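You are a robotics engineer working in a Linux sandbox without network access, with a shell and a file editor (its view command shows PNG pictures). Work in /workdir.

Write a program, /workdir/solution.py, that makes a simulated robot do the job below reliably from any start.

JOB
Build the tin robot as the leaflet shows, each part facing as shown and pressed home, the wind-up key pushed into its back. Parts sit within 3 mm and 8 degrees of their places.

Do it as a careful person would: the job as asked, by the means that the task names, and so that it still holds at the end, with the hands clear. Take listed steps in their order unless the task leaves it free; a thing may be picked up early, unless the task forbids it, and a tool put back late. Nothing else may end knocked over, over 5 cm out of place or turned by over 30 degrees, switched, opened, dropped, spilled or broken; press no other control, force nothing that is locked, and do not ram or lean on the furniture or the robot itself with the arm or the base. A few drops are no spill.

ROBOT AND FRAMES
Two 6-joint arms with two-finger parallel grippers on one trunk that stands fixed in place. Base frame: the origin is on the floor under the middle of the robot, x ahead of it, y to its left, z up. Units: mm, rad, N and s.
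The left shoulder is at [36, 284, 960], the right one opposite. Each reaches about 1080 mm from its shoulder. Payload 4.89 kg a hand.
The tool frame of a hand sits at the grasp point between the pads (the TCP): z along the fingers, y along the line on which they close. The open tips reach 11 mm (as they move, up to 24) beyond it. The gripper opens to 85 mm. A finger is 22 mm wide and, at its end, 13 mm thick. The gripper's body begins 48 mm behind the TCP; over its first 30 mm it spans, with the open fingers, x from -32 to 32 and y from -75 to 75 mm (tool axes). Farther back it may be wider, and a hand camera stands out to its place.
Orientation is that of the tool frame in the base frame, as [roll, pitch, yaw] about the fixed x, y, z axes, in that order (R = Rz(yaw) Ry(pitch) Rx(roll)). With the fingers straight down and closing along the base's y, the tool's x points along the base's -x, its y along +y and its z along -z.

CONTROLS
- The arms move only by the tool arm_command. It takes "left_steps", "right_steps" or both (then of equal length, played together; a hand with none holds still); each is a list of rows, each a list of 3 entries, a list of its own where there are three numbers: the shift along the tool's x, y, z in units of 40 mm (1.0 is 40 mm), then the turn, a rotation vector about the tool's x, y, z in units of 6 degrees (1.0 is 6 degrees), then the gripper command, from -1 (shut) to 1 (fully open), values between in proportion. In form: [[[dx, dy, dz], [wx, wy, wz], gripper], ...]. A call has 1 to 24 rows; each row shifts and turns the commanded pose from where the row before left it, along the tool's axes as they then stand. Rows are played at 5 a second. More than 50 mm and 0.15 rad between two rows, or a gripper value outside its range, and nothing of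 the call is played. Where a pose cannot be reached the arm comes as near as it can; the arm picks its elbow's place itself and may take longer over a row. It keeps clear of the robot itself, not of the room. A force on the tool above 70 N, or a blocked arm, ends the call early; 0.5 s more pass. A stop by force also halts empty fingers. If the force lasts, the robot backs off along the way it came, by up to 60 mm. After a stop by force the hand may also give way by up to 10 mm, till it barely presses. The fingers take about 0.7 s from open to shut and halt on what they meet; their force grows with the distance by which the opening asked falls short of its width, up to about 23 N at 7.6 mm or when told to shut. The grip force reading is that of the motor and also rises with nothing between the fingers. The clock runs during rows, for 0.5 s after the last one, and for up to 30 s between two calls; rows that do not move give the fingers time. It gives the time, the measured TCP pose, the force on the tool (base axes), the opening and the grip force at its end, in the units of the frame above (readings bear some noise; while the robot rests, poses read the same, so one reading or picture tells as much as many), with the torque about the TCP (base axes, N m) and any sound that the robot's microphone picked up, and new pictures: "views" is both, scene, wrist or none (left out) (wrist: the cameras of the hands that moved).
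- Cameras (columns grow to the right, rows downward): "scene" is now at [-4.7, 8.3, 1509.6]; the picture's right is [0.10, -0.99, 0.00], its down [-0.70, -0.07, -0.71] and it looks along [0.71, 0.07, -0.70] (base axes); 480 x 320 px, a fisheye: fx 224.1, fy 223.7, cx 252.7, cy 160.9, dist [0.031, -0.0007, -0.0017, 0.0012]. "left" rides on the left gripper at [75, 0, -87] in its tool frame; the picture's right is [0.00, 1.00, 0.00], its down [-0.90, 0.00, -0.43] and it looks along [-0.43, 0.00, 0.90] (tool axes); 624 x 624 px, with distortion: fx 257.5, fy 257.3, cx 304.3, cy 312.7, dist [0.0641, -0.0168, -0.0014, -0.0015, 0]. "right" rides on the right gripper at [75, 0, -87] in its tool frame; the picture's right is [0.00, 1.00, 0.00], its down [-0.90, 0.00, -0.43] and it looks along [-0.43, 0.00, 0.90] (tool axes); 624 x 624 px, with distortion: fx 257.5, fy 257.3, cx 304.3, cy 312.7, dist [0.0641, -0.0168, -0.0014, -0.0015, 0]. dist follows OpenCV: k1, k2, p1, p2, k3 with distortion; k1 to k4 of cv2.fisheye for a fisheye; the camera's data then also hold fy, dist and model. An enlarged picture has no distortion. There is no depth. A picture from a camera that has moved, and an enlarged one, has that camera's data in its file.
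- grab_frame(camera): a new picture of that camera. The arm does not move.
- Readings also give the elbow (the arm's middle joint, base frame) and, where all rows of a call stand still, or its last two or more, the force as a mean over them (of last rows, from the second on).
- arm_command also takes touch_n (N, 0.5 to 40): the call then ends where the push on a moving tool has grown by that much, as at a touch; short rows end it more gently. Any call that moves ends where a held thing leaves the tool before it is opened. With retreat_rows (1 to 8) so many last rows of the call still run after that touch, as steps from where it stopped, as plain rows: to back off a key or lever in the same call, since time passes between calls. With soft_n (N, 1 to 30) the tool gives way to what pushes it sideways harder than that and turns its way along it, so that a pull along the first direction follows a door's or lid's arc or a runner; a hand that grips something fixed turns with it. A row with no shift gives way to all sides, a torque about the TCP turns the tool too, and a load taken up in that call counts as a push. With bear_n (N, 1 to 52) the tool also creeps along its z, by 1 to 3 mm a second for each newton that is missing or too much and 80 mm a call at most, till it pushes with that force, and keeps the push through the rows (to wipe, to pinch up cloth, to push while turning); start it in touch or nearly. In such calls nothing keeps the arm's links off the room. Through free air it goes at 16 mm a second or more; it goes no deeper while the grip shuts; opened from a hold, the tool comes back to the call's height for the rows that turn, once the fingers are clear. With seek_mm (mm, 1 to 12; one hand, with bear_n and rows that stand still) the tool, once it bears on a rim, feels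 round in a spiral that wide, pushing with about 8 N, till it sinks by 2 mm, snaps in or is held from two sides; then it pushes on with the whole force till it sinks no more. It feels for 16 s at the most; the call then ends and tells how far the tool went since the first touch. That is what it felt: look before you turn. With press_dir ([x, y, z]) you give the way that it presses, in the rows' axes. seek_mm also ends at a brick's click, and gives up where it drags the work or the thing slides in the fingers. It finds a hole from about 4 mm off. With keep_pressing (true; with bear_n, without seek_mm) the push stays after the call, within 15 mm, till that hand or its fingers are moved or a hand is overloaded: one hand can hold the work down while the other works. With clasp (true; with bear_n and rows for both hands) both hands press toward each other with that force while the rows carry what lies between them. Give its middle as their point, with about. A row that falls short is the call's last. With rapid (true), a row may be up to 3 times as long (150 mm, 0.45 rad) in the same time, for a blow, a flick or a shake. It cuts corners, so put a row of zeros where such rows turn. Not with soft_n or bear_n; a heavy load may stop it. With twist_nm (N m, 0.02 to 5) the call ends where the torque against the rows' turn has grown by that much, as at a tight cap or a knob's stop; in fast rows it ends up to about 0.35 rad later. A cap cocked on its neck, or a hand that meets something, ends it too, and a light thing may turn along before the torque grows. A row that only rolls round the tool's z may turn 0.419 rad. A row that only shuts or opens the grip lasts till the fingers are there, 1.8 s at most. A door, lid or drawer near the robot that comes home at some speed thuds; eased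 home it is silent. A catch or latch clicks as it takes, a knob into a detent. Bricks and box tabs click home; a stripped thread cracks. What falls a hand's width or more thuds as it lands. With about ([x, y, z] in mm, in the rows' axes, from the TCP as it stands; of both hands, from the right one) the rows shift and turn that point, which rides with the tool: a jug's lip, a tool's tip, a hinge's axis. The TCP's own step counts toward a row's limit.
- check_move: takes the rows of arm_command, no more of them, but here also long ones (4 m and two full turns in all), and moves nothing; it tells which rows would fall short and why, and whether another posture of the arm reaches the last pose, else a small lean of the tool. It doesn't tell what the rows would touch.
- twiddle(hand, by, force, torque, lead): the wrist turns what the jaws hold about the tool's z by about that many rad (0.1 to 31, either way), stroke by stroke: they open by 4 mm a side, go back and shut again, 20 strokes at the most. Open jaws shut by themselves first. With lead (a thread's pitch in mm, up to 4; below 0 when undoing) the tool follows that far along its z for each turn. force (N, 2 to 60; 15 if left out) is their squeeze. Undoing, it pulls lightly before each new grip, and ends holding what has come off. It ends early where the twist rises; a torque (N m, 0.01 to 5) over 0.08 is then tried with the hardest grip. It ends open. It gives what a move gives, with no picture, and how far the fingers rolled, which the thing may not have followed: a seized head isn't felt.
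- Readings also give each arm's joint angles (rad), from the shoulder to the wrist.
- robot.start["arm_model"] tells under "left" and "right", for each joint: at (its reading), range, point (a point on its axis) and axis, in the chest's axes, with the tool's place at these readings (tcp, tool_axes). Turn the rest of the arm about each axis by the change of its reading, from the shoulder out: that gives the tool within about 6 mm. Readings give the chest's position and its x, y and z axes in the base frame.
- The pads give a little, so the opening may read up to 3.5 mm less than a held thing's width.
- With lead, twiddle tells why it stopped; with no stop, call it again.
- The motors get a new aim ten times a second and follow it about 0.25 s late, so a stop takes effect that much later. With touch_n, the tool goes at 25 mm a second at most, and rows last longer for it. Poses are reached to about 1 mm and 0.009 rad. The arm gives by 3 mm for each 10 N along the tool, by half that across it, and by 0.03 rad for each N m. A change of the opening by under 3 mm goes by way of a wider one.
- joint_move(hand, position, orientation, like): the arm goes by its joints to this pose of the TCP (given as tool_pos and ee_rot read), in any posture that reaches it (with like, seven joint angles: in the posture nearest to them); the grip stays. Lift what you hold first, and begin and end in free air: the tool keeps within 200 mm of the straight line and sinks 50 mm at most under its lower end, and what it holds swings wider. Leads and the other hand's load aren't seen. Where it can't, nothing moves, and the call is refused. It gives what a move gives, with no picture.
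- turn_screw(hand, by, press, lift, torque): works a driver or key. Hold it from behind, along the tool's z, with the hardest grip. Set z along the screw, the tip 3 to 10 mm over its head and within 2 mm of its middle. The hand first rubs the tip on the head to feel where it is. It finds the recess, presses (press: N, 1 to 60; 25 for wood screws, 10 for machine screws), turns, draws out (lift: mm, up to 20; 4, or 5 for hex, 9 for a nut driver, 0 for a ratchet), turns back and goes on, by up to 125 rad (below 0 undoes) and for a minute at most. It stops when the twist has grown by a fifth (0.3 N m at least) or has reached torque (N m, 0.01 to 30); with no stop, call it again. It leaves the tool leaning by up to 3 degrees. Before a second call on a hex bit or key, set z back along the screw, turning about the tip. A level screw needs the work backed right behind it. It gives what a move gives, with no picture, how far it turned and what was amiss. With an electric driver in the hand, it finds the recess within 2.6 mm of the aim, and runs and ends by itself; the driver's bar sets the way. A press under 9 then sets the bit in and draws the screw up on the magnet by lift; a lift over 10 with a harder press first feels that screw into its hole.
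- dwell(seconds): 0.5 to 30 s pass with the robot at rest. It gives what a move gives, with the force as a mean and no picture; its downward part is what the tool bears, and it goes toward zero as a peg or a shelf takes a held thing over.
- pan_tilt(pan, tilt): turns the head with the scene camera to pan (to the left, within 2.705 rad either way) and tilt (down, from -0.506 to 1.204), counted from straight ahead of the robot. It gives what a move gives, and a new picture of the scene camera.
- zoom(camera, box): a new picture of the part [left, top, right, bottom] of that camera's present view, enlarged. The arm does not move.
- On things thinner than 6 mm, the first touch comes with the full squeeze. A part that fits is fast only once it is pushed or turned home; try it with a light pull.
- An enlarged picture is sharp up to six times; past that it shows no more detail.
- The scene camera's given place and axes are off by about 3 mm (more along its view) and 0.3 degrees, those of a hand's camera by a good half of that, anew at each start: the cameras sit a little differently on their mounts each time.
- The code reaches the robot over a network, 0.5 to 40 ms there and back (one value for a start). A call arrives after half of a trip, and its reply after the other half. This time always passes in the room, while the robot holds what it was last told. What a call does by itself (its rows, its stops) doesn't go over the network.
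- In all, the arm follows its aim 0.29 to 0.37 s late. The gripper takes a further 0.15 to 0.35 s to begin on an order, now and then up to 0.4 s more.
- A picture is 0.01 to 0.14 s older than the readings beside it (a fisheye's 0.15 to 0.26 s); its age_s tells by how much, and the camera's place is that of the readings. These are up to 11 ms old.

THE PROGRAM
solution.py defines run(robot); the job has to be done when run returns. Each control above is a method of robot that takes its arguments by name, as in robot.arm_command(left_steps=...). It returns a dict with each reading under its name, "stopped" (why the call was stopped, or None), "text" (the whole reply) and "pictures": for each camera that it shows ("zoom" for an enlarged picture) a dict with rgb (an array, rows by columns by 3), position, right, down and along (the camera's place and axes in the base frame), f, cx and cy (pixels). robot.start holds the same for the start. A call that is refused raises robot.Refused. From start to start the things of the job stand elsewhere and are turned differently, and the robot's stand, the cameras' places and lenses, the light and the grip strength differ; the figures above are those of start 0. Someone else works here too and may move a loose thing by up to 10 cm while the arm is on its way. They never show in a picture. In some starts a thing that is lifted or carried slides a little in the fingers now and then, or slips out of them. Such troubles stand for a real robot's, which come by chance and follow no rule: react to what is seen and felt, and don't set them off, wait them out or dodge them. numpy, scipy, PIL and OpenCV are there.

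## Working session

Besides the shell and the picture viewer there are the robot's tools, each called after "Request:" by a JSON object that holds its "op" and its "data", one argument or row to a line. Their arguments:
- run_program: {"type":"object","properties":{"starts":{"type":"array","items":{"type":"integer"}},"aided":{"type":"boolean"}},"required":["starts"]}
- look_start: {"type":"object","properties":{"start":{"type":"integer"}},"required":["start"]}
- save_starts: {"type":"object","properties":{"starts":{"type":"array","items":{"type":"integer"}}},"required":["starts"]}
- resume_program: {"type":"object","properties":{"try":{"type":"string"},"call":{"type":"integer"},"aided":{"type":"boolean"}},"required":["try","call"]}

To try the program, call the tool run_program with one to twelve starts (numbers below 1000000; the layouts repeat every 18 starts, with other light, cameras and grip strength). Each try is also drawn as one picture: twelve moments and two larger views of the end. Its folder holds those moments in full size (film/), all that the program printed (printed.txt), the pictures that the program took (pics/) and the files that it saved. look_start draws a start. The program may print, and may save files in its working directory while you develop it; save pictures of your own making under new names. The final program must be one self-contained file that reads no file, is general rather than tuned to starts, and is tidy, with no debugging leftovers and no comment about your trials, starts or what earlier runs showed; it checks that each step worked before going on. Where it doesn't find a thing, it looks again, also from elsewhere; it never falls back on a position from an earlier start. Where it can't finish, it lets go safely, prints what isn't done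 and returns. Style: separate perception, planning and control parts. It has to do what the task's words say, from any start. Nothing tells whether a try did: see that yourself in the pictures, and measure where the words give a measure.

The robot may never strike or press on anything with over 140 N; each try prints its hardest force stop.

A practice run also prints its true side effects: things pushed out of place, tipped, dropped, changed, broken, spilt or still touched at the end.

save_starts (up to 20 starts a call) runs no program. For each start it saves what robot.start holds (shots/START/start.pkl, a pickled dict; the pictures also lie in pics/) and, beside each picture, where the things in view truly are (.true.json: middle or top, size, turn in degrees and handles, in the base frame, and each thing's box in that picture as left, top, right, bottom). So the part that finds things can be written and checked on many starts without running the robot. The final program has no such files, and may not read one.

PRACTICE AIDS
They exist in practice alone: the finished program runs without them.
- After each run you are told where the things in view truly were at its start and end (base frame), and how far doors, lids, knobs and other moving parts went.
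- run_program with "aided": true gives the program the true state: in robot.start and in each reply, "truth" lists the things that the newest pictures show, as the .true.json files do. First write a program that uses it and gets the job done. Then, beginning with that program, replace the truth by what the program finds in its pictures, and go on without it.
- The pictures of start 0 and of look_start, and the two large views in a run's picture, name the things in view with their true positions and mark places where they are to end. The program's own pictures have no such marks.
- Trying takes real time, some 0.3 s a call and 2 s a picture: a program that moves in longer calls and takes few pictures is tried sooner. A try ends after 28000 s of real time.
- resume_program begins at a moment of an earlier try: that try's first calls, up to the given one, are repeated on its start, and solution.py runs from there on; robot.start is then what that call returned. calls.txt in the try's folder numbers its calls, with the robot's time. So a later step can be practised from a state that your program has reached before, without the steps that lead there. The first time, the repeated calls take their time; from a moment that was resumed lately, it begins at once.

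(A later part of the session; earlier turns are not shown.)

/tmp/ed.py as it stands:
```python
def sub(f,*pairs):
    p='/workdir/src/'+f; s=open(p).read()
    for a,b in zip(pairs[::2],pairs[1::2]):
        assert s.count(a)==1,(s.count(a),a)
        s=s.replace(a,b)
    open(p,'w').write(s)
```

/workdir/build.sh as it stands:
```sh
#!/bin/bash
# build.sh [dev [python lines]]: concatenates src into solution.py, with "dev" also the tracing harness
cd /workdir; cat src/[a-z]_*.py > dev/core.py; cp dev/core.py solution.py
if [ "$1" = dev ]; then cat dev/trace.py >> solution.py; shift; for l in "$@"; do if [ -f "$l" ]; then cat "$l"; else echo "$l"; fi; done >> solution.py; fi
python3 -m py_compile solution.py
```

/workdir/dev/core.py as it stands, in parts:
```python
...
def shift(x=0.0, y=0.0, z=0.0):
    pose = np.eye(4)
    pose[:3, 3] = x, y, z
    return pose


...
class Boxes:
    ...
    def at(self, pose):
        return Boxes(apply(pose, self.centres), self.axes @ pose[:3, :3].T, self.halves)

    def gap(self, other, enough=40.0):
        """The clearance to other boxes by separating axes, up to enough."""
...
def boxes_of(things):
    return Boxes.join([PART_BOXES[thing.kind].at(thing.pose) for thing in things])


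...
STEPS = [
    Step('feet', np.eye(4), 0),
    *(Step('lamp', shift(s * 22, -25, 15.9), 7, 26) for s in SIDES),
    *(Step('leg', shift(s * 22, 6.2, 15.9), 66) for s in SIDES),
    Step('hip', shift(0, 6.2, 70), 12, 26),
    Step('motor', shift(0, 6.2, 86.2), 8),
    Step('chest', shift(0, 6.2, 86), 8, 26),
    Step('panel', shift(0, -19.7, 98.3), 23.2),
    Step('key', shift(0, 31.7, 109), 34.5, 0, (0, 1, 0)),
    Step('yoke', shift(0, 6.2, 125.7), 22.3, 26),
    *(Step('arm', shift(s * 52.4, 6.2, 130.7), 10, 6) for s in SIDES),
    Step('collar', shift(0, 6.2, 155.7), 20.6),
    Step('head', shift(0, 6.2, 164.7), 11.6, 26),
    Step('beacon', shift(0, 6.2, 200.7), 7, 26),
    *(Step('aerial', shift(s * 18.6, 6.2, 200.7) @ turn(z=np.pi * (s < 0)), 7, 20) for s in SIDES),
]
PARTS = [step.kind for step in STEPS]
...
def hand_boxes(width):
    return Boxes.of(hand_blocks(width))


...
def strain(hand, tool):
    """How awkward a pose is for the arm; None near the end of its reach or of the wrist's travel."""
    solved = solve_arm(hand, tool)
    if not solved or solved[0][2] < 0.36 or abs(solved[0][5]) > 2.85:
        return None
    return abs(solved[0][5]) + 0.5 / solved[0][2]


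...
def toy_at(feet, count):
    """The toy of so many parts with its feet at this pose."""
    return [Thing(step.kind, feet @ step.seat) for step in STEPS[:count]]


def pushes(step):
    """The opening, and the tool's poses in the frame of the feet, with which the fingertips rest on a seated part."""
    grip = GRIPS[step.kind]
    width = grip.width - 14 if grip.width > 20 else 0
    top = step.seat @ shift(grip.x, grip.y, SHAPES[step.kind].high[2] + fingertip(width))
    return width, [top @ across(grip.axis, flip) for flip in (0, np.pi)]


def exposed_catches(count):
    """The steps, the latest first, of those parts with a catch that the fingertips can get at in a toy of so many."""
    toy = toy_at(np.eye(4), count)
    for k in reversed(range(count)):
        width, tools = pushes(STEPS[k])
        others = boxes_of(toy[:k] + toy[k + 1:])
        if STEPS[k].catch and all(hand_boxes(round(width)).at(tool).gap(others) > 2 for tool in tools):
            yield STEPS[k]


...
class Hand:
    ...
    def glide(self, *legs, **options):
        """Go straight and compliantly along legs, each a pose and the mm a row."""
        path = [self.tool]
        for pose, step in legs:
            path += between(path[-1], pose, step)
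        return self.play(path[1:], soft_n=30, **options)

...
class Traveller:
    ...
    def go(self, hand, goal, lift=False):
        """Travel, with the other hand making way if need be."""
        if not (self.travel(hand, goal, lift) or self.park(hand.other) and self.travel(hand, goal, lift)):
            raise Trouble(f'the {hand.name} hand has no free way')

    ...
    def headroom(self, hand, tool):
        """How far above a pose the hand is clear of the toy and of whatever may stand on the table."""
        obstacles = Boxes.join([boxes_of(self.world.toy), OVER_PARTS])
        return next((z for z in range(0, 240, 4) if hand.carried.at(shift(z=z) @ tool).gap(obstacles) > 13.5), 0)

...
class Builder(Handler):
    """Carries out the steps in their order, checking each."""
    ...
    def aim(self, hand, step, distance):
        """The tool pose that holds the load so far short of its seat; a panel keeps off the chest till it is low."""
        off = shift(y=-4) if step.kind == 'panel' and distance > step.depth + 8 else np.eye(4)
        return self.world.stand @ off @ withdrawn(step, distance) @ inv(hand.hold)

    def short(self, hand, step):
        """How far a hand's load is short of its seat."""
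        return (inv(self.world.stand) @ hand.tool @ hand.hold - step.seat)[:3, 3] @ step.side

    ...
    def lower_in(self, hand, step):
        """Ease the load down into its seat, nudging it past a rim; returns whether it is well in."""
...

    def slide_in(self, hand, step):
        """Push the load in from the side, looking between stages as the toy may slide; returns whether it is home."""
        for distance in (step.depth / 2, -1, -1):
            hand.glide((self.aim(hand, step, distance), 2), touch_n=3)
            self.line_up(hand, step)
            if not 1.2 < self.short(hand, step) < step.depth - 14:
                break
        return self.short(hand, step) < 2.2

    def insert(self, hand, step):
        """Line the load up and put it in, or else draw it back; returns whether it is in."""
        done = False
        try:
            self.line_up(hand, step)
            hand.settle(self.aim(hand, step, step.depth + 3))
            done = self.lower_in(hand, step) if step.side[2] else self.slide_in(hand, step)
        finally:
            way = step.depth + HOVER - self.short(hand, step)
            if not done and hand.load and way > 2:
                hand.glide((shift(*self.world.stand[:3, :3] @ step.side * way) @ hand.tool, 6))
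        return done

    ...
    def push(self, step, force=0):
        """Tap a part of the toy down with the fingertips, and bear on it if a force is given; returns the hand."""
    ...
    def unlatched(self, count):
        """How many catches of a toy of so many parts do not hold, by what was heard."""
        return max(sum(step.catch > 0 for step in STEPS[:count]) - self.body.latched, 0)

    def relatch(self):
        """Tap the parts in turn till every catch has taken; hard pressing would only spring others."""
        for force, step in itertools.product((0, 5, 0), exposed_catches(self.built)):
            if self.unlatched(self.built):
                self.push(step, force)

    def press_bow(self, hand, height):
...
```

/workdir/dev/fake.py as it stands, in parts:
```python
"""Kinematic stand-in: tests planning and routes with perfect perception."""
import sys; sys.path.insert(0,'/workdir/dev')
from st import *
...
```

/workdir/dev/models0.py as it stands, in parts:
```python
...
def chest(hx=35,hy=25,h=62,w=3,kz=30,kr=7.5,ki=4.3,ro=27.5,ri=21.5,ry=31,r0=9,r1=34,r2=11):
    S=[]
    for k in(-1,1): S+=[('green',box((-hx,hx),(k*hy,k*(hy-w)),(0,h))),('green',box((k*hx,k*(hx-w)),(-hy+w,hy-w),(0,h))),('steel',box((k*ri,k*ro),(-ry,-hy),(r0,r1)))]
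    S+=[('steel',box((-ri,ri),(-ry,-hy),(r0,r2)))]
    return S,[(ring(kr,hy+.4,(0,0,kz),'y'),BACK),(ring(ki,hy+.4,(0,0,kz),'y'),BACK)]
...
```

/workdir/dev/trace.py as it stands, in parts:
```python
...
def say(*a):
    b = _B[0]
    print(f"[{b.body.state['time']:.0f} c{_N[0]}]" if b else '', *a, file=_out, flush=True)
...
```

View /tmp/lift.png

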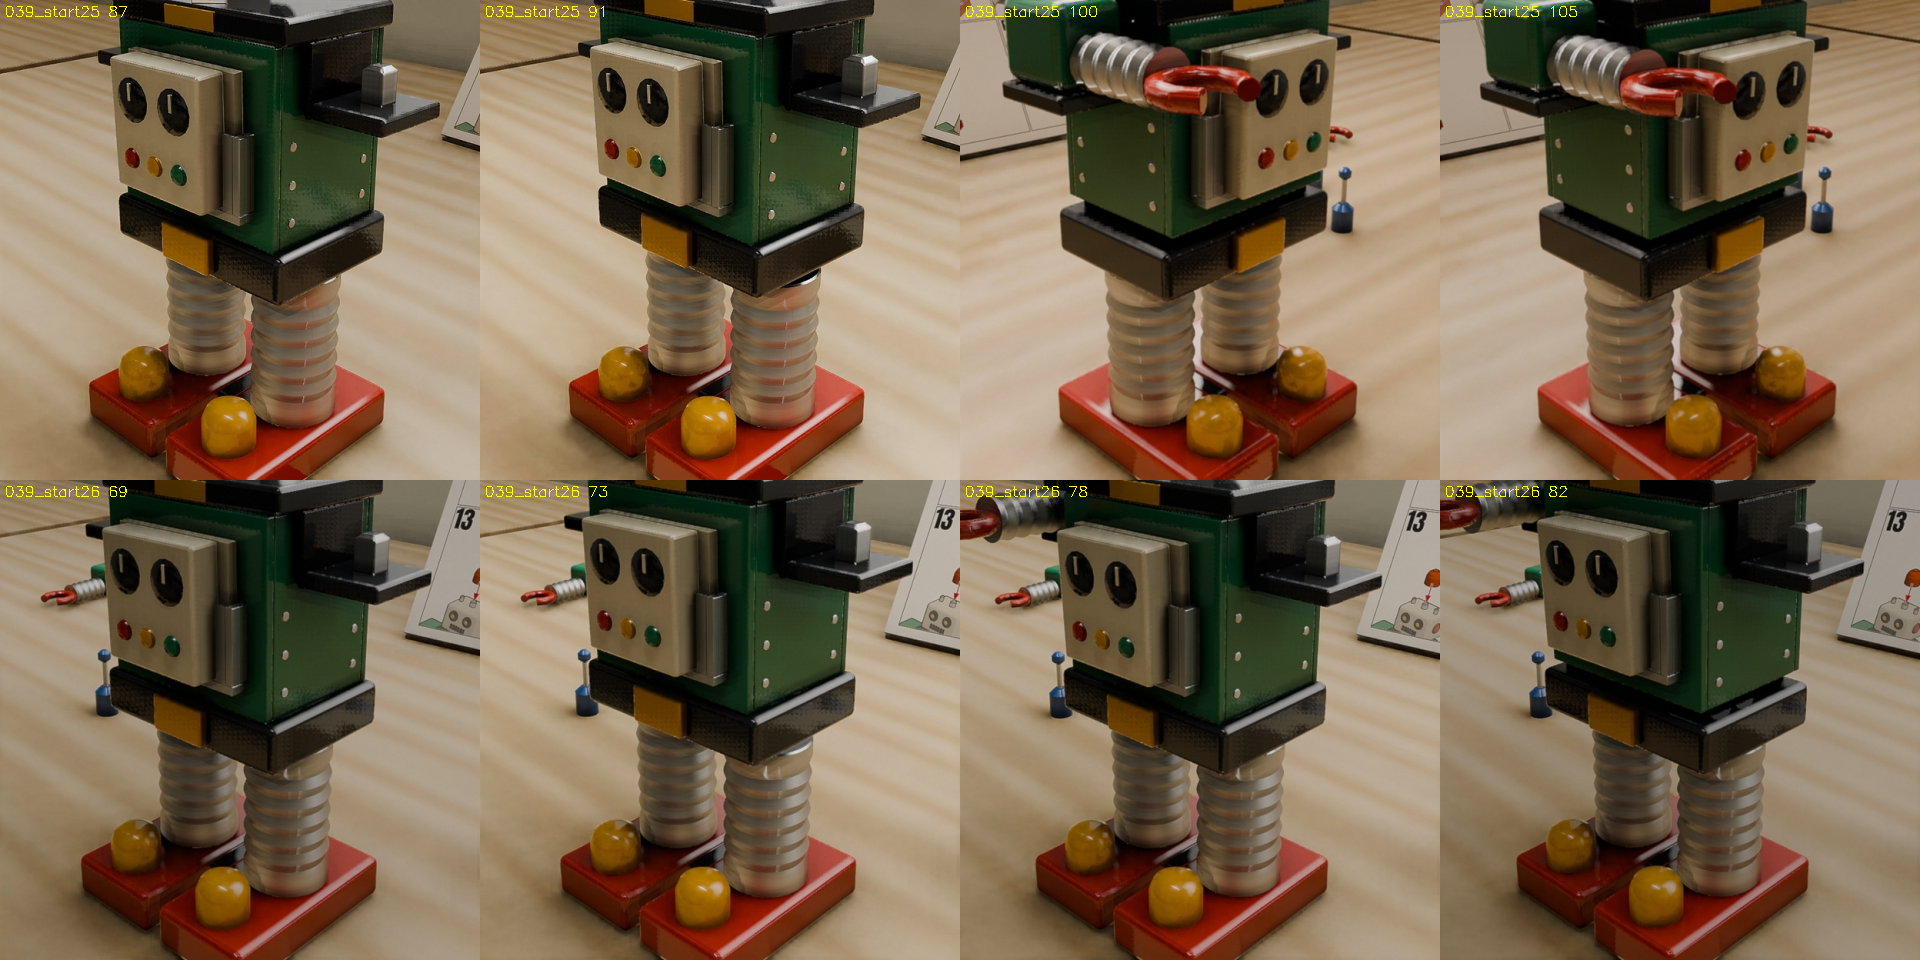

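```bash
cd /workdir
python3 - <<'EOF'
import sys; sys.path.insert(0,'/workdir/dev')
from ed import sub
import re
p='/workdir/src/e_grasp.py'; s=open(p).read()
for a,b in (("15.9), 7, 26)","15.9), 7, 18)"),("70), 12, 26)","70), 12, 18)"),("86), 8, 26)","86), 8, 18)"),("22.3, 26)","22.3, 18)"),("11.6, 26)","11.6, 18)"),("200.7), 7, 26)","200.7), 7, 18)"),("(s < 0)), 7, 20)","(s < 0)), 7, 18)")):
    assert s.count(a)==1,a; s=s.replace(a,b)
open(p,'w').write(s)
sub('e_grasp.py','''    """The steps, the latest first, of those parts with a catch that the fingertips can get at in a toy of so many."""
''','''    """The steps, the latest first, of those parts with a catch that the fingertips can get at in a toy of so many.

    The panel is among them, since it passes a push on to the chest."""
''')
sub('e_grasp.py','''        if STEPS[k].catch and all(hand_boxes(round(width)).at(tool).gap(others) > 2 for tool in tools):
''','''        clear = all(hand_boxes(round(width)).at(tool).gap(others) > 2 for tool in tools)
        if clear and (STEPS[k].catch or PARTS[k] == 'panel'):
''')
sub('g_job.py','''    def slide_in(self, hand, step):
''','''    def slip_on(self, hand, step):
        """Slip an arm slowly over its peg but not home, as a jolt out there springs catches; returns if it is on."""
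        for force in (3, 5):
            if self.short(hand, step) > 3.5:
                hand.glide((self.aim(hand, step, 2.2), 0.8), touch_n=force)
        return self.short(hand, step) < 4.5

    def slide_in(self, hand, step):
''')
sub('g_job.py','''            done = self.lower_in(hand, step) if step.side[2] else self.slide_in(hand, step)
''','''            done = {'arm': self.slip_on, 'key': self.slide_in}.get(step.kind, self.lower_in)(hand, step)
''')
sub('g_job.py','''        for force, step in itertools.product((0, 5, 0), exposed_catches(self.built)):
            if self.unlatched(self.built):
                self.push(step, force)
''','''        for force, step in itertools.product((0, 8, 0), exposed_catches(self.built)):
            if self.unlatched(self.built):
                self.push(step, min(force, step.catch or force))
''')
EOF
cat > dev/x_tap.py <<'EOF'

_sec = Builder.secure
def tap(self, step, pace):
    width, tools = pushes(step)
    options = [(hand, self.world.stand @ tool) for hand in self.hands.values() for tool in tools]
    hand, tool = min(options, key=lambda option: strain(option[0].name, option[1]) or np.inf)
    hand.asked = width
    height = max(self.headroom(hand, tool), 28)
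    self.go(hand, shift(z=height) @ tool)
    say('  TAP', pace)
    hand.glide((shift(z=height - 4) @ tool, 12), (shift(z=10) @ tool, 4), (shift(z=-12) @ tool, pace), touch_n=3)
    hand.glide((shift(z=height) @ tool, 12))
def secure(self, hand, step):
    r = _sec(self, hand, step); k = len(self.world.toy) - 1
    if k in (11, 12):
        say('NATURAL', self.unlatched(self.built))
        for rep in range(2):
            for pace in (2, 2, 2.5, 3, 3.5, 4, 5):
                if not self.unlatched(self.built): tap(self, step, pace)
            for f in (8, 9, 10):
                if not self.unlatched(self.built): self.push(step, f)
            say('PROVOKED', self.unlatched(self.built)); self.relatch(); say('RELATCHED', self.unlatched(self.built))
        if k == 12: raise Stop
    return r
Builder.secure = secure
_ld = load
def load(self, path):
    _ld(self, path); self.body.latched = sum(s.catch > 0 for s in STEPS[:len(self.world.toy)])
EOF
./build.sh dev "RESUME='/workdir/runs/039_start26/s234.pkl'" dev/x_tap.py; python3 - <<'EOF'
import sys; sys.path.insert(0,'/workdir/dev')
from core import *
for c in range(8,19): print(c, PARTS[c-1], [s.kind for s in exposed_catches(c)])
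w,tools=pushes(STEPS[8])
for c in (9,11,13,15,18):
    toy=toy_at(np.eye(4),c)
    print(c,[[(t.kind,round(float(hand_boxes(round(w)).at(tool).gap(boxes_of([t]))),1)) for t in toy if hand_boxes(round(w)).at(tool).gap(boxes_of([t]))<6] for tool in tools])
EOF
```

```text
8 chest ['chest']
9 panel ['panel', 'chest']
10 key ['panel', 'chest']
11 yoke ['yoke', 'panel']
12 arm ['arm', 'yoke', 'panel']
13 arm ['arm', 'arm', 'yoke', 'panel']
14 collar ['arm', 'arm', 'yoke', 'panel']
15 head ['head', 'arm', 'arm']
16 beacon ['beacon', 'head', 'arm', 'arm']
17 aerial ['aerial', 'beacon', 'head', 'arm']
18 aerial ['aerial', 'aerial', 'beacon', 'head']
9 [[('chest', 4.5), ('panel', -0.0)], [('chest', 4.5), ('panel', -0.0)]]
11 [[('chest', 4.5), ('panel', -0.0), ('yoke', 4.6)], [('chest', 4.5), ('panel', -0.0), ('yoke', 4.6)]]
13 [[('chest', 4.5), ('panel', -0.0), ('yoke', 4.6)], [('chest', 4.5), ('panel', -0.0), ('yoke', 4.6)]]
15 [[('chest', 4.5), ('panel', -0.0), ('yoke', 4.6), ('head', 1.5)], [('chest', 4.5), ('panel', -0.0), ('yoke', 4.6), ('head', 1.5)]]
18 [[('chest', 4.5), ('panel', -0.0), ('yoke', 4.6), ('head', 1.5), ('beacon', -1.4), ('aerial', 2.5), ('aerial', 2.5)], [('chest', 4.5), ('panel', -0.0), ('yoke', 4.6), ('head', 1.5), ('beacon', -1.4), ('aerial', 2.5), ('aerial', 2.5)]]
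```

Request:
{"op": "resume_program", "data": {
  "try": "039_start26",
  "call": 234
}}

```text
start 26: the program ran to its end; ended at 1458 s after 357 calls; force stops 0; side effects: none; picture: runs/040_start26/film.png
truly, at the start (base frame, mm): robot foot unit middle [929.0, 41.0, 781.0], turned -88.0 degrees; ribbed leg middle [711.0, 199.0, 767.0], turned 32.0 degrees; ribbed leg middle [755.0, 23.0, 767.0], turned -31.0 degrees; clockwork motor middle [671.0, -347.0, 762.0], turned 36.0 degrees; dial panel middle [886.0, -356.0, 761.0], turned 106.0 degrees; wind-up key middle [709.0, -92.0, 747.0], turned 179.0 degrees; neck collar middle [629.0, -58.0, 744.0], turned 79.0 degrees; toe lamp middle [732.0, -217.0, 747.0], turned 65.0 degrees; toe lamp middle [727.0, -160.0, 747.0], turned 176.0 degrees; hip block middle [633.0, 222.0, 752.0], turned 84.0 degrees; chest shell middle [782.0, 285.0, 771.0], turned 8.0 degrees; shoulder yoke middle [878.0, 255.0, 765.0], turned 100.0 degrees; claw arm middle [922.0, 402.0, 752.0], turned -84.0 degrees; claw arm middle [785.0, -173.0, 752.0], turned 175.0 degrees; robot head middle [837.0, -51.0, 761.0], turned 34.0 degrees; head beacon middle [855.0, -268.0, 749.0], turned 63.0 degrees
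truly, at the end (base frame, mm): robot foot unit middle [731.0, 46.0, 781.0], turned -90.0 degrees; ribbed leg middle [737.0, 24.0, 783.0], turned -53.0 degrees; ribbed leg middle [737.0, 68.0, 783.0], turned 58.0 degrees; clockwork motor middle [671.0, -347.0, 762.0], turned 36.0 degrees; dial panel middle [886.0, -356.0, 761.0], turned 106.0 degrees; wind-up key middle [709.0, -92.0, 747.0], turned 179.0 degrees; neck collar middle [629.0, -58.0, 744.0], turned 79.0 degrees; toe lamp middle [706.0, 68.0, 763.0], turned 81.0 degrees; toe lamp middle [706.0, 24.0, 763.0], turned -146.0 degrees; hip block middle [633.0, 222.0, 752.0], turned 84.0 degrees; chest shell middle [786.0, 283.0, 771.0], turned 8.0 degrees; shoulder yoke middle [859.0, 179.0, 765.0], turned 52.0 degrees; claw arm middle [922.0, 402.0, 752.0], turned -84.0 degrees; claw arm middle [785.0, -173.0, 752.0], turned 175.0 degrees; robot head middle [837.0, -51.0, 761.0], turned 34.0 degrees; head beacon middle [855.0, -268.0, 749.0], turned 63.0 degrees
Trouble: the toy or the held yoke is not as expected.
Trouble: the toy or the held yoke is not as expected.
Trouble: the toy or the held yoke is not as expected.
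Trouble: the toy or the held yoke is not as expected.
Trouble: the toy or the held yoke is not as expected.
Trouble: the toy or the held yoke is not as expected.
Trouble: the toy or the held yoke is not as expected.
Trouble: the toy or the held yoke is not as expected.
Not fitted: yoke, arm, arm, collar, head, beacon, aerial, aerial.
Fitted, but in doubt: nothing.
Catches not heard to hold: 0.
parts 10 time 1457.8 calls 591 cpu 318
```

```bash
cd /workdir; ./build.sh dev dev/x_tap.py
```

```text
(no output)
```

Request:
{"op": "run_program", "data": {
  "starts": [26,16]
}}

```text
start 26: the program ran to its end; ended at 868 s after 422 calls; force stops 0; side effects: none; picture: runs/041_start26/film.png
truly, at the start (base frame, mm): robot foot unit middle [929.0, 41.0, 781.0], turned -88.0 degrees; ribbed leg middle [711.0, 199.0, 767.0], turned 32.0 degrees; ribbed leg middle [755.0, 23.0, 767.0], turned -31.0 degrees; clockwork motor middle [671.0, -347.0, 762.0], turned 36.0 degrees; dial panel middle [886.0, -356.0, 761.0], turned 106.0 degrees; wind-up key middle [709.0, -92.0, 747.0], turned 179.0 degrees; neck collar middle [629.0, -58.0, 744.0], turned 79.0 degrees; toe lamp middle [732.0, -217.0, 747.0], turned 65.0 degrees; toe lamp middle [727.0, -160.0, 747.0], turned 176.0 degrees; hip block middle [633.0, 222.0, 752.0], turned 84.0 degrees; chest shell middle [782.0, 285.0, 771.0], turned 8.0 degrees; shoulder yoke middle [878.0, 255.0, 765.0], turned 100.0 degrees; claw arm middle [922.0, 402.0, 752.0], turned -84.0 degrees; claw arm middle [785.0, -173.0, 752.0], turned 175.0 degrees; robot head middle [837.0, -51.0, 761.0], turned 34.0 degrees; head beacon middle [855.0, -268.0, 749.0], turned 63.0 degrees
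truly, at the end (base frame, mm): robot foot unit middle [731.0, 45.0, 781.0], turned -91.0 degrees; ribbed leg middle [737.0, 67.0, 783.0], turned -54.0 degrees; clockwork motor middle [736.0, 46.0, 848.0], turned 90.0 degrees; dial panel middle [704.0, 45.0, 859.0], turned -91.0 degrees; wind-up key middle [762.0, 46.0, 855.0], turned -91.0 degrees; neck collar middle [629.0, -58.0, 744.0], turned 79.0 degrees; toe lamp middle [706.0, 68.0, 763.0], turned 82.0 degrees; toe lamp middle [705.0, 24.0, 763.0], turned -146.0 degrees; hip block middle [735.0, 45.0, 822.0], turned -90.0 degrees; chest shell middle [733.0, 45.0, 857.0], turned -91.0 degrees; shoulder yoke middle [737.0, 45.0, 892.0], turned -90.0 degrees; claw arm middle [711.0, -7.0, 884.0], turned -90.0 degrees; claw arm middle [711.0, 97.0, 884.0], turned -90.0 degrees; robot head middle [837.0, -51.0, 761.0], turned 34.0 degrees; head beacon middle [855.0, -268.0, 749.0], turned 63.0 degrees; aerial middle [800.0, 211.0, 758.0], turned 163.0 degrees
Not fitted: collar, head, beacon, aerial, aerial.
Fitted, but in doubt: nothing.
Catches not heard to hold: 0.
parts 13 time 868.0 calls 422 cpu 63

start 16: the program ran to its end; ended at 939 s after 446 calls; force stops 0; side effects: none; picture: runs/041_start16/film.png
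truly, at the start (base frame, mm): robot foot unit middle [758.0, -119.0, 781.0], turned 73.0 degrees; ribbed leg middle [747.0, 143.0, 767.0], turned -66.0 degrees; ribbed leg middle [874.0, -294.0, 767.0], turned 174.0 degrees; clockwork motor middle [847.0, -128.0, 762.0], turned 129.0 degrees; dial panel middle [978.0, -355.0, 761.0], turned 0.0 degrees; wind-up key middle [621.0, -235.0, 747.0], turned -7.0 degrees; neck collar middle [858.0, -219.0, 744.0], turned -124.0 degrees; toe lamp middle [704.0, 265.0, 747.0], turned 179.0 degrees; toe lamp middle [766.0, -295.0, 747.0], turned -106.0 degrees; hip block middle [974.0, 194.0, 752.0], turned 146.0 degrees; chest shell middle [857.0, 303.0, 771.0], turned -38.0 degrees; shoulder yoke middle [907.0, 14.0, 765.0], turned -125.0 degrees; claw arm middle [660.0, 50.0, 752.0], turned -12.0 degrees; claw arm middle [646.0, -442.0, 752.0], turned 41.0 degrees; robot head middle [963.0, -147.0, 761.0], turned -162.0 degrees; head beacon middle [709.0, -300.0, 749.0], turned -67.0 degrees
truly, at the end (base frame, mm): robot foot unit middle [719.0, 0.0, 781.0], turned -90.0 degrees; ribbed leg middle [725.0, 22.0, 783.0], turned -133.0 degrees; ribbed leg middle [724.0, -22.0, 783.0], turned -89.0 degrees; dial panel middle [692.0, 1.0, 859.0], turned -91.0 degrees; wind-up key middle [750.0, -1.0, 855.0], turned -93.0 degrees; neck collar middle [858.0, -219.0, 744.0], turned -124.0 degrees; toe lamp middle [694.0, 22.0, 763.0], turned 170.0 degrees; toe lamp middle [694.0, -22.0, 763.0], turned -67.0 degrees; hip block middle [723.0, 0.0, 822.0], turned -91.0 degrees; chest shell middle [722.0, 0.0, 857.0], turned -91.0 degrees; shoulder yoke middle [725.0, 0.0, 892.0], turned -91.0 degrees; claw arm middle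 [700.0, 53.0, 884.0], turned -92.0 degrees; claw arm middle [698.0, -51.0, 884.0], turned -91.0 degrees; robot head middle [963.0, -147.0, 761.0], turned -162.0 degrees; head beacon middle [709.0, -300.0, 749.0], turned -67.0 degrees; aerial middle [655.0, -162.0, 758.0], turned 23.0 degrees
Trouble: the leg is not where it should be.
Not fitted: collar, head, beacon, aerial, aerial.
Fitted, but in doubt: nothing.
Catches not heard to hold: 0.
parts 13 time 938.6 calls 446 cpu 88
```

```bash
cd /workdir && for r in runs/041_start*; do echo "=== $r"; awk '/== state 11 arm/{f=1} f' $r/trace.txt | grep -v "  fit \|took\|shut" | grep -v "T3.*stopped in row 1[0-9] $" | sed 's/{.soft_n.: 30, .touch_n.: \([35]\)}/T\1/; s/| stopped in row/row/; s/(.* hand): the force.*//' | grep -v "T3 [^h]*stopped in row" | cut -c1-130; done
```

```text
=== runs/041_start16
[619 c293] == state 11 arm call 293 cpu 81
[650 c307]   insert True [-0.4 -0.3  2.4] r[-0.2  0.1 -0.2]
[653 c310]   offs [90] arm [ 0.3 -0.6  0.4] r[ 5.9  0.5 -0.3]
[653 c310]   PUSH arm -52.4 0 unlatched 1
[660 c313]    > r T3 [1.4 0.3 1. ] w 13.1 z 919.9 heard: snap, pop row 13 
[670 c317]   offs [91] arm [0.  0.1 0. ] r[ 0.2 -1.5 -0.5]
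[670 c317] NATURAL 1
[670 c317] PROVOKED 1
[670 c317]   PUSH arm -52.4 0 unlatched 1
[676 c320]   PUSH yoke 0.0 0 unlatched 1
[682 c323]   PUSH panel 0.0 0 unlatched 1
[689 c326]    > l T3 [0.  0.4 0.3] w 26.9 z 904.3 heard: snap row 16 
[694 c327] RELATCHED 0
[702 c329]   TAP 2
[708 c332]   TAP 2
[714 c335]   TAP 2.5
[720 c338]   TAP 3
[725 c341]   TAP 3.5
[730 c344]   TAP 4
[735 c347]   TAP 5
[739 c349]   PUSH arm -52.4 8 unlatched 0
[744 c352]    > r {'bear_n': 8} [-0.6  0.   7.9] w 14.1 z 919.4 heard: pop, pop 
[747 c353] PROVOKED 2
[747 c353]   PUSH arm -52.4 0 unlatched 2
[748 c355]    > r T3 [-0.4 -0.3  0.8] w 14.1 z 920.0 heard: snap row 14 
[752 c356]   PUSH yoke 0.0 0 unlatched 1
[759 c359]   PUSH panel 0.0 0 unlatched 1
[766 c362]    > l T3 [ 1. -1.  1.] w 26.8 z 904.2 heard: snap row 16 
[771 c363] RELATCHED 0
[771 c363] == state 12 arm call 363 cpu 85
[802 c376]   insert True [0.3 0.5 1.8] r[-0.  0. -0.]
[805 c379]   offs [95] arm [ 0.5 -0.5 -0.2] r[7.3 0.2 0.5]
[805 c379]   PUSH arm 52.4 0 unlatched 1
[813 c382]    > r T3 [0.7 0.  1.6] w 14.0 z 920.1 heard: snap row 13 
[818 c384]   offs [96] arm [-0.1 -0.   0.2] r[ 0.5 -0.2  0.3]
[818 c384] NATURAL 0
[820 c385]   TAP 2
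[825 c388]   TAP 2
[831 c391]   TAP 2.5
[837 c394]   TAP 3
[842 c397]   TAP 3.5
[847 c400]   TAP 4
[852 c403]   TAP 5
[852 c404]    > r T3 [-0.4 -0.2  2. ] w 14.0 z 919.7 heard: pop, pop row 9 
[856 c405] PROVOKED 2
[856 c405]   PUSH arm 52.4 0 unlatched 2
[857 c407]    > r T3 [1.2 0.1 1.6] w 14.0 z 919.7 heard: snap row 13 
[862 c408]   PUSH arm -52.4 0 unlatched 1
[872 c412]   PUSH yoke 0.0 0 unlatched 1
[874 c414]    > r T3 [-0.2  0.4 -0.5] w 0.0 z 941.6 heard: snap row 12 
[878 c415] RELATCHED 0
[880 c416]   TAP 2
[886 c419]   TAP 2
[891 c422]   TAP 2.5
[897 c425]   TAP 3
[902 c428]   TAP 3.5
[907 c431]   TAP 4
[912 c434]   TAP 5
[912 c435]    > r T3 [-0.8 -1.   1.8] w 13.9 z 919.6 heard: pop, pop row 10 
[916 c436] PROVOKED 2
[916 c436]   PUSH arm 52.4 0 unlatched 2
[917 c438]    > r T3 [-0.4 -0.3  1.8] w 13.9 z 920.0 heard: snap row 13 
[922 c439]   PUSH arm -52.4 0 unlatched 1
[929 c442]   PUSH yoke 0.0 0 unlatched 1
[930 c444]    > r T3 [-0.1  0.   1. ] w 0.0 z 941.9 heard: snap row 13 
[935 c445] RELATCHED 0
[939 c446] == state end call 446 cpu 88
[939 c446] toy [719.5  -1.2 740.5] r[ -0.   -0.3 -91.3]
=== runs/041_start26
[502 c246] == state 11 arm call 246 cpu 53
[532 c260]   insert True [0.2 0.1 3.1] r[-0.2  0.  -0. ]
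[535 c263]   offs [72] arm [ 0.4 -1.  -0.2] r[ 6.4 -1.8  0. ]
[535 c263]   PUSH arm -52.4 0 unlatched 1
[543 c266]    > l T3 [-0.1  0.3  0.6] w 14.0 z 920.1 heard: snap row 14 
[552 c270]   offs [73] arm [ 0.  -0.   0.2] r[-0.1  0.4  0.2]
[552 c270] NATURAL 0
[554 c271]   TAP 2
[560 c274]   TAP 2
[565 c277]   TAP 2.5
[571 c280]   TAP 3
[576 c283]   TAP 3.5
[581 c286]   TAP 4
[581 c287]    > l T3 [ 1.  -0.1  0.2] w 14.0 z 919.8 heard: pop row 10 
[585 c288] PROVOKED 1
[585 c288]   PUSH arm -52.4 0 unlatched 1
[590 c291]   PUSH yoke 0.0 0 unlatched 1
[596 c294]   PUSH panel 0.0 0 unlatched 1
[604 c297]    > l T3 [ 0.4 -0.2  0.6] w 25.9 z 904.4 heard: snap row 15 
[608 c298] RELATCHED 0
[613 c299]   TAP 2
[618 c302]   TAP 2
[624 c305]   TAP 2.5
[629 c308]   TAP 3
[635 c311]   TAP 3.5
[640 c314]   TAP 4
[645 c317]   TAP 5
[648 c319]   PUSH arm -52.4 8 unlatched 0
[653 c322]    > l {'bear_n': 8} [-0.9  1.6  8.9] w 14.1 z 919.4 heard: pop, pop 
[656 c323] PROVOKED 2
[656 c323]   PUSH arm -52.4 0 unlatched 2
[657 c325]    > l T3 [-0.1  0.1  0.5] w 14.1 z 920.0 heard: snap row 14 
[662 c326]   PUSH yoke 0.0 0 unlatched 1
[667 c329]   PUSH panel 0.0 0 unlatched 1
[671 c331]    > l T3 [-0.5  0.9 -0.5] w 26.1 z 904.2 heard: snap row 15 
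[676 c332] RELATCHED 0
[676 c332] == state 12 arm call 332 cpu 57
[706 c344]   insert True [ 0.1 -0.1  1.7] r[-0.2 -0.1 -0.2]
[709 c347]   offs [77] arm [-0.5 -0.2  0. ] r[ 6.  -0.2  1.1]
[709 c347]   PUSH arm 52.4 0 unlatched 1
[717 c350]    > r T3 [0.  0.5 0.4] w 13.4 z 920.2 heard: snap row 13 
[726 c354]   offs [78] arm [-0.1 -0.   0.1] r[ 0.2 -0.3 -0.1]
[726 c354] NATURAL 0
[734 c356]   TAP 2
[740 c359]   TAP 2
[745 c362]   TAP 2.5
[751 c365]   TAP 3
[756 c368]   TAP 3.5
[761 c371]   TAP 4
[766 c374]   TAP 5
[766 c375]    > l T3 [-0.8  0.1  0.6] w 13.4 z 920.0 heard: pop row 10 
[770 c376] PROVOKED 1
[770 c376]   PUSH arm 52.4 0 unlatched 1
[776 c379]   PUSH arm -52.4 0 unlatched 1
[782 c382]   PUSH yoke 0.0 0 unlatched 1
[788 c385]   PUSH panel 0.0 0 unlatched 1
[792 c387]    > l T3 [ 0.1 -0.6  1. ] w 25.8 z 904.1 heard: snap row 15 
[797 c388] RELATCHED 0
[802 c389]   TAP 2
[807 c392]   TAP 2
[813 c395]   TAP 2.5
[818 c398]   TAP 3
[824 c401]   TAP 3.5
[829 c404]   TAP 4
[834 c407]   TAP 5
[834 c408]    > l T3 [ 0.  -1.  -0.3] w 13.9 z 919.7 heard: pop, pop row 10 
[837 c409] PROVOKED 2
[837 c409]   PUSH arm 52.4 0 unlatched 2
[838 c411]    > l T3 [-0.9 -0.6  1.5] w 13.9 z 919.9 heard: snap row 14 
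[843 c412]   PUSH arm -52.4 0 unlatched 1
[850 c415]   PUSH yoke 0.0 0 unlatched 1
[856 c418]   PUSH panel 0.0 0 unlatched 1
[860 c420]    > l T3 [0.  0.  0.4] w 26.1 z 904.2 heard: snap row 15 
[864 c421] RELATCHED 0
[868 c422] == state end call 422 cpu 63
[868 c422] toy [732.2  43.8 740.8] r[ -0.   -0.3 -89.6]
```

```bash
cd /workdir; python3 - <<'EOF'
import sys; sys.path.insert(0,'/workdir/dev')
from ed import sub
sub('g_job.py','''    def slip_on(self, hand, step):
        """Slip an arm slowly over its peg but not home, as a jolt out there springs catches; returns if it is on."""
        for force in (3, 5):
            if self.short(hand, step) > 3.5:
                hand.glide((self.aim(hand, step, 2.2), 0.8), touch_n=force)
        return self.short(hand, step) < 4.5
''','''    def ease_on(self, hand, step):
        """Push an arm onto its peg, slowly, as a jolt so far out springs other catches; returns whether it is on."""
        for force in (3, 4, 5):
            if 'snap' not in self.body.sounds:
                hand.glide((self.aim(hand, step, -3), 1.2), touch_n=force)
        return self.short(hand, step) < 4.5
''')
sub('g_job.py',"{'arm': self.slip_on,","{'arm': self.ease_on,")
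sub('e_grasp.py','''    """The steps, the latest first, of those parts with a catch that the fingertips can get at in a toy of so many.

    The panel is among them, since it passes a push on to the chest."""
''','''    """The steps, the latest first, whose parts the fingertips can get at to press a catch home in a toy of so many.

    A catch takes only under a push on its own part; the loose panel passes one on to the chest.
    """
''')
EOF
awk 'length>120' src/*.py; ./build.sh dev; grep -n "def lower_in" -A48 src/g_job.py
```

```text
473:    def lower_in(self, hand, step):
474-        """Ease the load down into its seat, nudging it past a rim; returns whether it is well in."""
475-        enough = min(step.depth - 3, 9) if step.catch else 4
476-        for _ in range(3):
477-            stages = ((step.depth - 3, 1.5), (2.5, 4), (-0.7, 1.5))
478-            hand.glide(*((self.aim(hand, step, distance), pace) for distance, pace in stages
479-                         if distance < self.short(hand, step) - 0.5), touch_n=3)
480-            before = self.short(hand, step)
481-            if before > enough:
482-                hand.bear(6)
483-            if not enough < self.short(hand, step) < before - 2:
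484-                break
485-        return self.short(hand, step) <= enough
486-
487-    def ease_on(self, hand, step):
488-        """Push an arm onto its peg, slowly, as a jolt so far out springs other catches; returns whether it is on."""
489-        for force in (3, 4, 5):
490-            if 'snap' not in self.body.sounds:
491-                hand.glide((self.aim(hand, step, -3), 1.2), touch_n=force)
492-        return self.short(hand, step) < 4.5
493-
494-    def slide_in(self, hand, step):
495-        """Push the load in from the side, looking between stages as the toy may slide; returns whether it is home."""
496-        for distance in (step.depth / 2, -1, -1):
497-            hand.glide((self.aim(hand, step, distance), 2), touch_n=3)
498-            self.line_up(hand, step)
499-            if not 1.2 < self.short(hand, step) < step.depth - 14:
500-                break
501-        return self.short(hand, step) < 2.2
502-
503-    def insert(self, hand, step):
504-        """Line the load up and put it in, or else draw it back; returns whether it is in."""
505-        done = False
506-        try:
507-            self.line_up(hand, step)
508-            hand.settle(self.aim(hand, step, step.depth + 3))
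509-            done = {'arm': self.ease_on, 'key': self.slide_in}.get(step.kind, self.lower_in)(hand, step)
510-        finally:
511-            way = step.depth + HOVER - self.short(hand, step)
512-            if not done and hand.load and way > 2:
513-                hand.glide((shift(*self.world.stand[:3, :3] @ step.side * way) @ hand.tool, 6))
514-        return done
515-
516-    def fit_part(self, step):
517-        """Fetch a part, put it in and press it home; returns the hand, now empty."""
518-        hand = self.fetch(step)
519-        self.present(hand, step)
520-        self.body.sounds.clear()
521-        if not any(self.insert(hand, step) for _ in range(3)):
```

Request:
{"op": "run_program", "data": {
  "starts": [27,21,33,18]
}}

```text
start 27: the program ran to its end; ended at 1061 s after 500 calls; force stops 0; side effects: none; picture: runs/042_start27/film.png
truly, at the start (base frame, mm): robot foot unit middle [807.0, 344.0, 781.0], turned -88.0 degrees; ribbed leg middle [692.0, 268.0, 767.0], turned -149.0 degrees; ribbed leg middle [923.0, 48.0, 767.0], turned -127.0 degrees; clockwork motor middle [754.0, -82.0, 762.0], turned 46.0 degrees; dial panel middle [828.0, -185.0, 761.0], turned -52.0 degrees; wind-up key middle [663.0, 65.0, 747.0], turned 104.0 degrees; neck collar middle [820.0, -371.0, 744.0], turned -101.0 degrees; toe lamp middle [837.0, -41.0, 747.0], turned 13.0 degrees; hip block middle [658.0, 473.0, 752.0], turned 170.0 degrees; chest shell middle [640.0, 178.0, 771.0], turned 156.0 degrees; shoulder yoke middle [883.0, 164.0, 765.0], turned -103.0 degrees; claw arm middle [826.0, 483.0, 752.0], turned 58.0 degrees; claw arm middle [950.0, -66.0, 752.0], turned 162.0 degrees; robot head middle [786.0, 180.0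, 761.0], turned 152.0 degrees; head beacon middle [792.0, -245.0, 749.0], turned -179.0 degrees; aerial middle [631.0, 405.0, 758.0], turned 143.0 degrees
truly, at the end (base frame, mm): robot foot unit middle [720.0, 45.0, 781.0], turned -90.0 degrees; ribbed leg middle [726.0, 67.0, 783.0], turned 133.0 degrees; ribbed leg middle [726.0, 24.0, 783.0], turned 141.0 degrees; dial panel middle [693.0, 46.0, 859.0], turned -91.0 degrees; wind-up key middle [752.0, 45.0, 855.0], turned -92.0 degrees; neck collar middle [726.0, 46.0, 901.0], turned -4.0 degrees; toe lamp middle [695.0, 23.0, 763.0], turned 9.0 degrees; toe lamp middle [695.0, 67.0, 763.0], turned -4.0 degrees; hip block middle [725.0, 45.0, 822.0], turned -91.0 degrees; chest shell middle [723.0, 45.0, 857.0], turned -91.0 degrees; shoulder yoke middle [726.0, 45.0, 892.0], turned -90.0 degrees; claw arm middle [700.0, 98.0, 884.0], turned -91.0 degrees; claw arm middle [700.0, -7.0, 884.0], turned -90.0 degrees; robot head middle [726.0, 45.0, 927.0], turned -90.0 degrees; head beacon middle [726.0, 45.0, 951.0], turned -89.0 degrees; aerial middle [726.0, 63.0, 960.0], turned 54.0 degrees
Trouble: the key slipped.
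Trouble: something stands where the arm was to go.
Not fitted: nothing.
Fitted, but in doubt: nothing.
Catches not heard to hold: 0.
parts 18 time 1060.6 calls 500 cpu 117

start 21: the program ran to its end; ended at 951 s after 456 calls; force stops 0; side effects: none; picture: runs/042_start21/film.png
truly, at the start (base frame, mm): robot foot unit middle [826.0, 58.0, 781.0], turned -175.0 degrees; ribbed leg middle [713.0, 500.0, 767.0], turned 170.0 degrees; ribbed leg middle [966.0, -239.0, 767.0], turned 0.0 degrees; clockwork motor middle [762.0, -152.0, 762.0], turned -35.0 degrees; dial panel middle [690.0, -149.0, 761.0], turned -87.0 degrees; wind-up key middle [710.0, -290.0, 747.0], turned -26.0 degrees; neck collar middle [780.0, 179.0, 744.0], turned -61.0 degrees; toe lamp middle [878.0, -62.0, 747.0], turned -45.0 degrees; toe lamp middle [780.0, 127.0, 747.0], turned 156.0 degrees; hip block middle [768.0, 309.0, 752.0], turned -171.0 degrees; chest shell middle [897.0, 201.0, 771.0], turned 9.0 degrees; shoulder yoke middle [705.0, 65.0, 765.0], turned -77.0 degrees; claw arm middle [874.0, 451.0, 752.0], turned -76.0 degrees; claw arm middle [951.0, -109.0, 752.0], turned -149.0 degrees; robot head middle [796.0, -60.0, 761.0], turned -179.0 degrees; aerial middle [958.0, 303.0, 758.0], turned -57.0 degrees
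truly, at the end (base frame, mm): robot foot unit middle [730.0, -1.0, 781.0], turned -89.0 degrees; ribbed leg middle [736.0, 21.0, 783.0], turned 50.0 degrees; ribbed leg middle [736.0, -22.0, 783.0], turned 74.0 degrees; clockwork motor middle [735.0, 0.0, 848.0], turned 90.0 degrees; dial panel middle [703.0, -1.0, 859.0], turned -90.0 degrees; wind-up key middle [762.0, 0.0, 855.0], turned -91.0 degrees; neck collar middle [736.0, -1.0, 901.0], turned -157.0 degrees; toe lamp middle [704.0, 21.0, 763.0], turned -57.0 degrees; toe lamp middle [705.0, -23.0, 763.0], turned -140.0 degrees; hip block middle [734.0, -1.0, 822.0], turned -90.0 degrees; chest shell middle [732.0, -1.0, 857.0], turned -90.0 degrees; shoulder yoke middle [736.0, -1.0, 892.0], turned -90.0 degrees; claw arm middle [710.0, 51.0, 884.0], turned -90.0 degrees; claw arm middle [710.0, -53.0, 884.0], turned -90.0 degrees; robot head middle [736.0, -1.0, 927.0], turned -90.0 degrees; head beacon middle [736.0, 0.0, 951.0], turned -103.0 degrees
Trouble: the leg is not where it should be.
Not fitted: nothing.
Fitted, but in doubt: nothing.
Catches not heard to hold: 0.
parts 18 time 950.7 calls 456 cpu 106

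start 33: the program ran to its end; ended at 994 s after 497 calls; force stops 0; side effects: none; picture: runs/042_start33/film.png
truly, at the start (base frame, mm): robot foot unit middle [670.0, -194.0, 781.0], turned -61.0 degrees; ribbed leg middle [666.0, 32.0, 767.0], turned -108.0 degrees; ribbed leg middle [874.0, -39.0, 767.0], turned 136.0 degrees; clockwork motor middle [726.0, -296.0, 762.0], turned -157.0 degrees; dial panel middle [801.0, -471.0, 761.0], turned 162.0 degrees; wind-up key middle [646.0, -297.0, 747.0], turned 61.0 degrees; neck collar middle [681.0, -499.0, 744.0], turned -145.0 degrees; toe lamp middle [567.0, -88.0, 747.0], turned -104.0 degrees; toe lamp middle [582.0, -236.0, 747.0], turned 91.0 degrees; hip block middle [664.0, 144.0, 752.0], turned -106.0 degrees; chest shell middle [780.0, 128.0, 771.0], turned 17.0 degrees; shoulder yoke middle [892.0, 122.0, 765.0], turned 73.0 degrees; claw arm middle [803.0, -93.0, 752.0], turned -22.0 degrees; claw arm middle [773.0, -373.0, 752.0], turned 89.0 degrees; robot head middle [663.0, -42.0, 761.0], turned 0.0 degrees; head beacon middle [871.0, -308.0, 749.0], turned -104.0 degrees
truly, at the end (base frame, mm): robot foot unit middle [690.0, 0.0, 781.0], turned -89.0 degrees; ribbed leg middle [695.0, 21.0, 783.0], turned -30.0 degrees; ribbed leg middle [696.0, -22.0, 783.0], turned -129.0 degrees; clockwork motor middle [696.0, -1.0, 848.0], turned -89.0 degrees; dial panel middle [663.0, 0.0, 859.0], turned -90.0 degrees; wind-up key middle [721.0, -1.0, 855.0], turned -88.0 degrees; neck collar middle [695.0, -1.0, 901.0], turned -25.0 degrees; toe lamp middle [664.0, 21.0, 763.0], turned -122.0 degrees; toe lamp middle [665.0, -23.0, 763.0], turned 79.0 degrees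; hip block middle [694.0, 0.0, 822.0], turned -89.0 degrees; chest shell middle [692.0, 0.0, 857.0], turned -90.0 degrees; shoulder yoke middle [696.0, 0.0, 892.0], turned -90.0 degrees; claw arm middle [670.0, -53.0, 884.0], turned -90.0 degrees; claw arm middle [669.0, 52.0, 884.0], turned -91.0 degrees; robot head middle [696.0, 0.0, 927.0], turned -90.0 degrees; head beacon middle [696.0, 0.0, 951.0], turned -67.0 degrees
Trouble: the aerial slipped.
Trouble: the aerial slipped.
Not fitted: nothing.
Fitted, but in doubt: nothing.
Catches not heard to hold: 0.
parts 18 time 994.0 calls 497 cpu 113

start 18: the program ran to its end; ended at 1024 s after 495 calls; force stops 0; side effects: none; picture: runs/042_start18/film.png
truly, at the start (base frame, mm): robot foot unit middle [818.0, -50.0, 781.0], turned 47.0 degrees; ribbed leg middle [708.0, 6.0, 767.0], turned 41.0 degrees; ribbed leg middle [702.0, -110.0, 767.0], turned 178.0 degrees; clockwork motor middle [674.0, -205.0, 762.0], turned 41.0 degrees; dial panel middle [748.0, -269.0, 761.0], turned -76.0 degrees; wind-up key middle [869.0, -268.0, 747.0], turned -54.0 degrees; neck collar middle [916.0, 71.0, 744.0], turned -17.0 degrees; toe lamp middle [686.0, 268.0, 747.0], turned 19.0 degrees; toe lamp middle [952.0, -361.0, 747.0], turned 169.0 degrees; hip block middle [718.0, 115.0, 752.0], turned 106.0 degrees; chest shell middle [832.0, 89.0, 771.0], turned 32.0 degrees; shoulder yoke middle [955.0, 179.0, 765.0], turned -108.0 degrees; claw arm middle [763.0, 250.0, 752.0], turned -99.0 degrees; claw arm middle [963.0, -284.0, 752.0], turned 58.0 degrees; robot head middle [791.0, -153.0, 761.0], turned 63.0 degrees; head beacon middle [939.0, -11.0, 749.0], turned -36.0 degrees
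truly, at the end (base frame, mm): robot foot unit middle [729.0, -14.0, 781.0], turned -91.0 degrees; ribbed leg middle [735.0, -36.0, 783.0], turned -15.0 degrees; ribbed leg middle [736.0, 8.0, 783.0], turned -99.0 degrees; clockwork motor middle [735.0, -14.0, 848.0], turned 89.0 degrees; dial panel middle [703.0, -14.0, 859.0], turned -91.0 degrees; wind-up key middle [761.0, -14.0, 855.0], turned -91.0 degrees; neck collar middle [736.0, -14.0, 901.0], turned -90.0 degrees; toe lamp middle [705.0, 8.0, 763.0], turned 12.0 degrees; toe lamp middle [704.0, -36.0, 763.0], turned 175.0 degrees; hip block middle [734.0, -14.0, 822.0], turned -91.0 degrees; chest shell middle [732.0, -14.0, 857.0], turned -91.0 degrees; shoulder yoke middle [735.0, -14.0, 892.0], turned -91.0 degrees; claw arm middle [710.0, 38.0, 884.0], turned -91.0 degrees; claw arm middle [709.0, -66.0, 884.0], turned -91.0 degrees; robot head middle [735.0, -14.0, 927.0], turned -91.0 degrees; head beacon middle [735.0, -14.0, 951.0], turned -50.0 degrees
Trouble: the feet is not where it should be.
Trouble: the arm slipped.
Not fitted: nothing.
Fitted, but in doubt: nothing.
Catches not heard to hold: 0.
parts 18 time 1024.3 calls 495 cpu 149
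```

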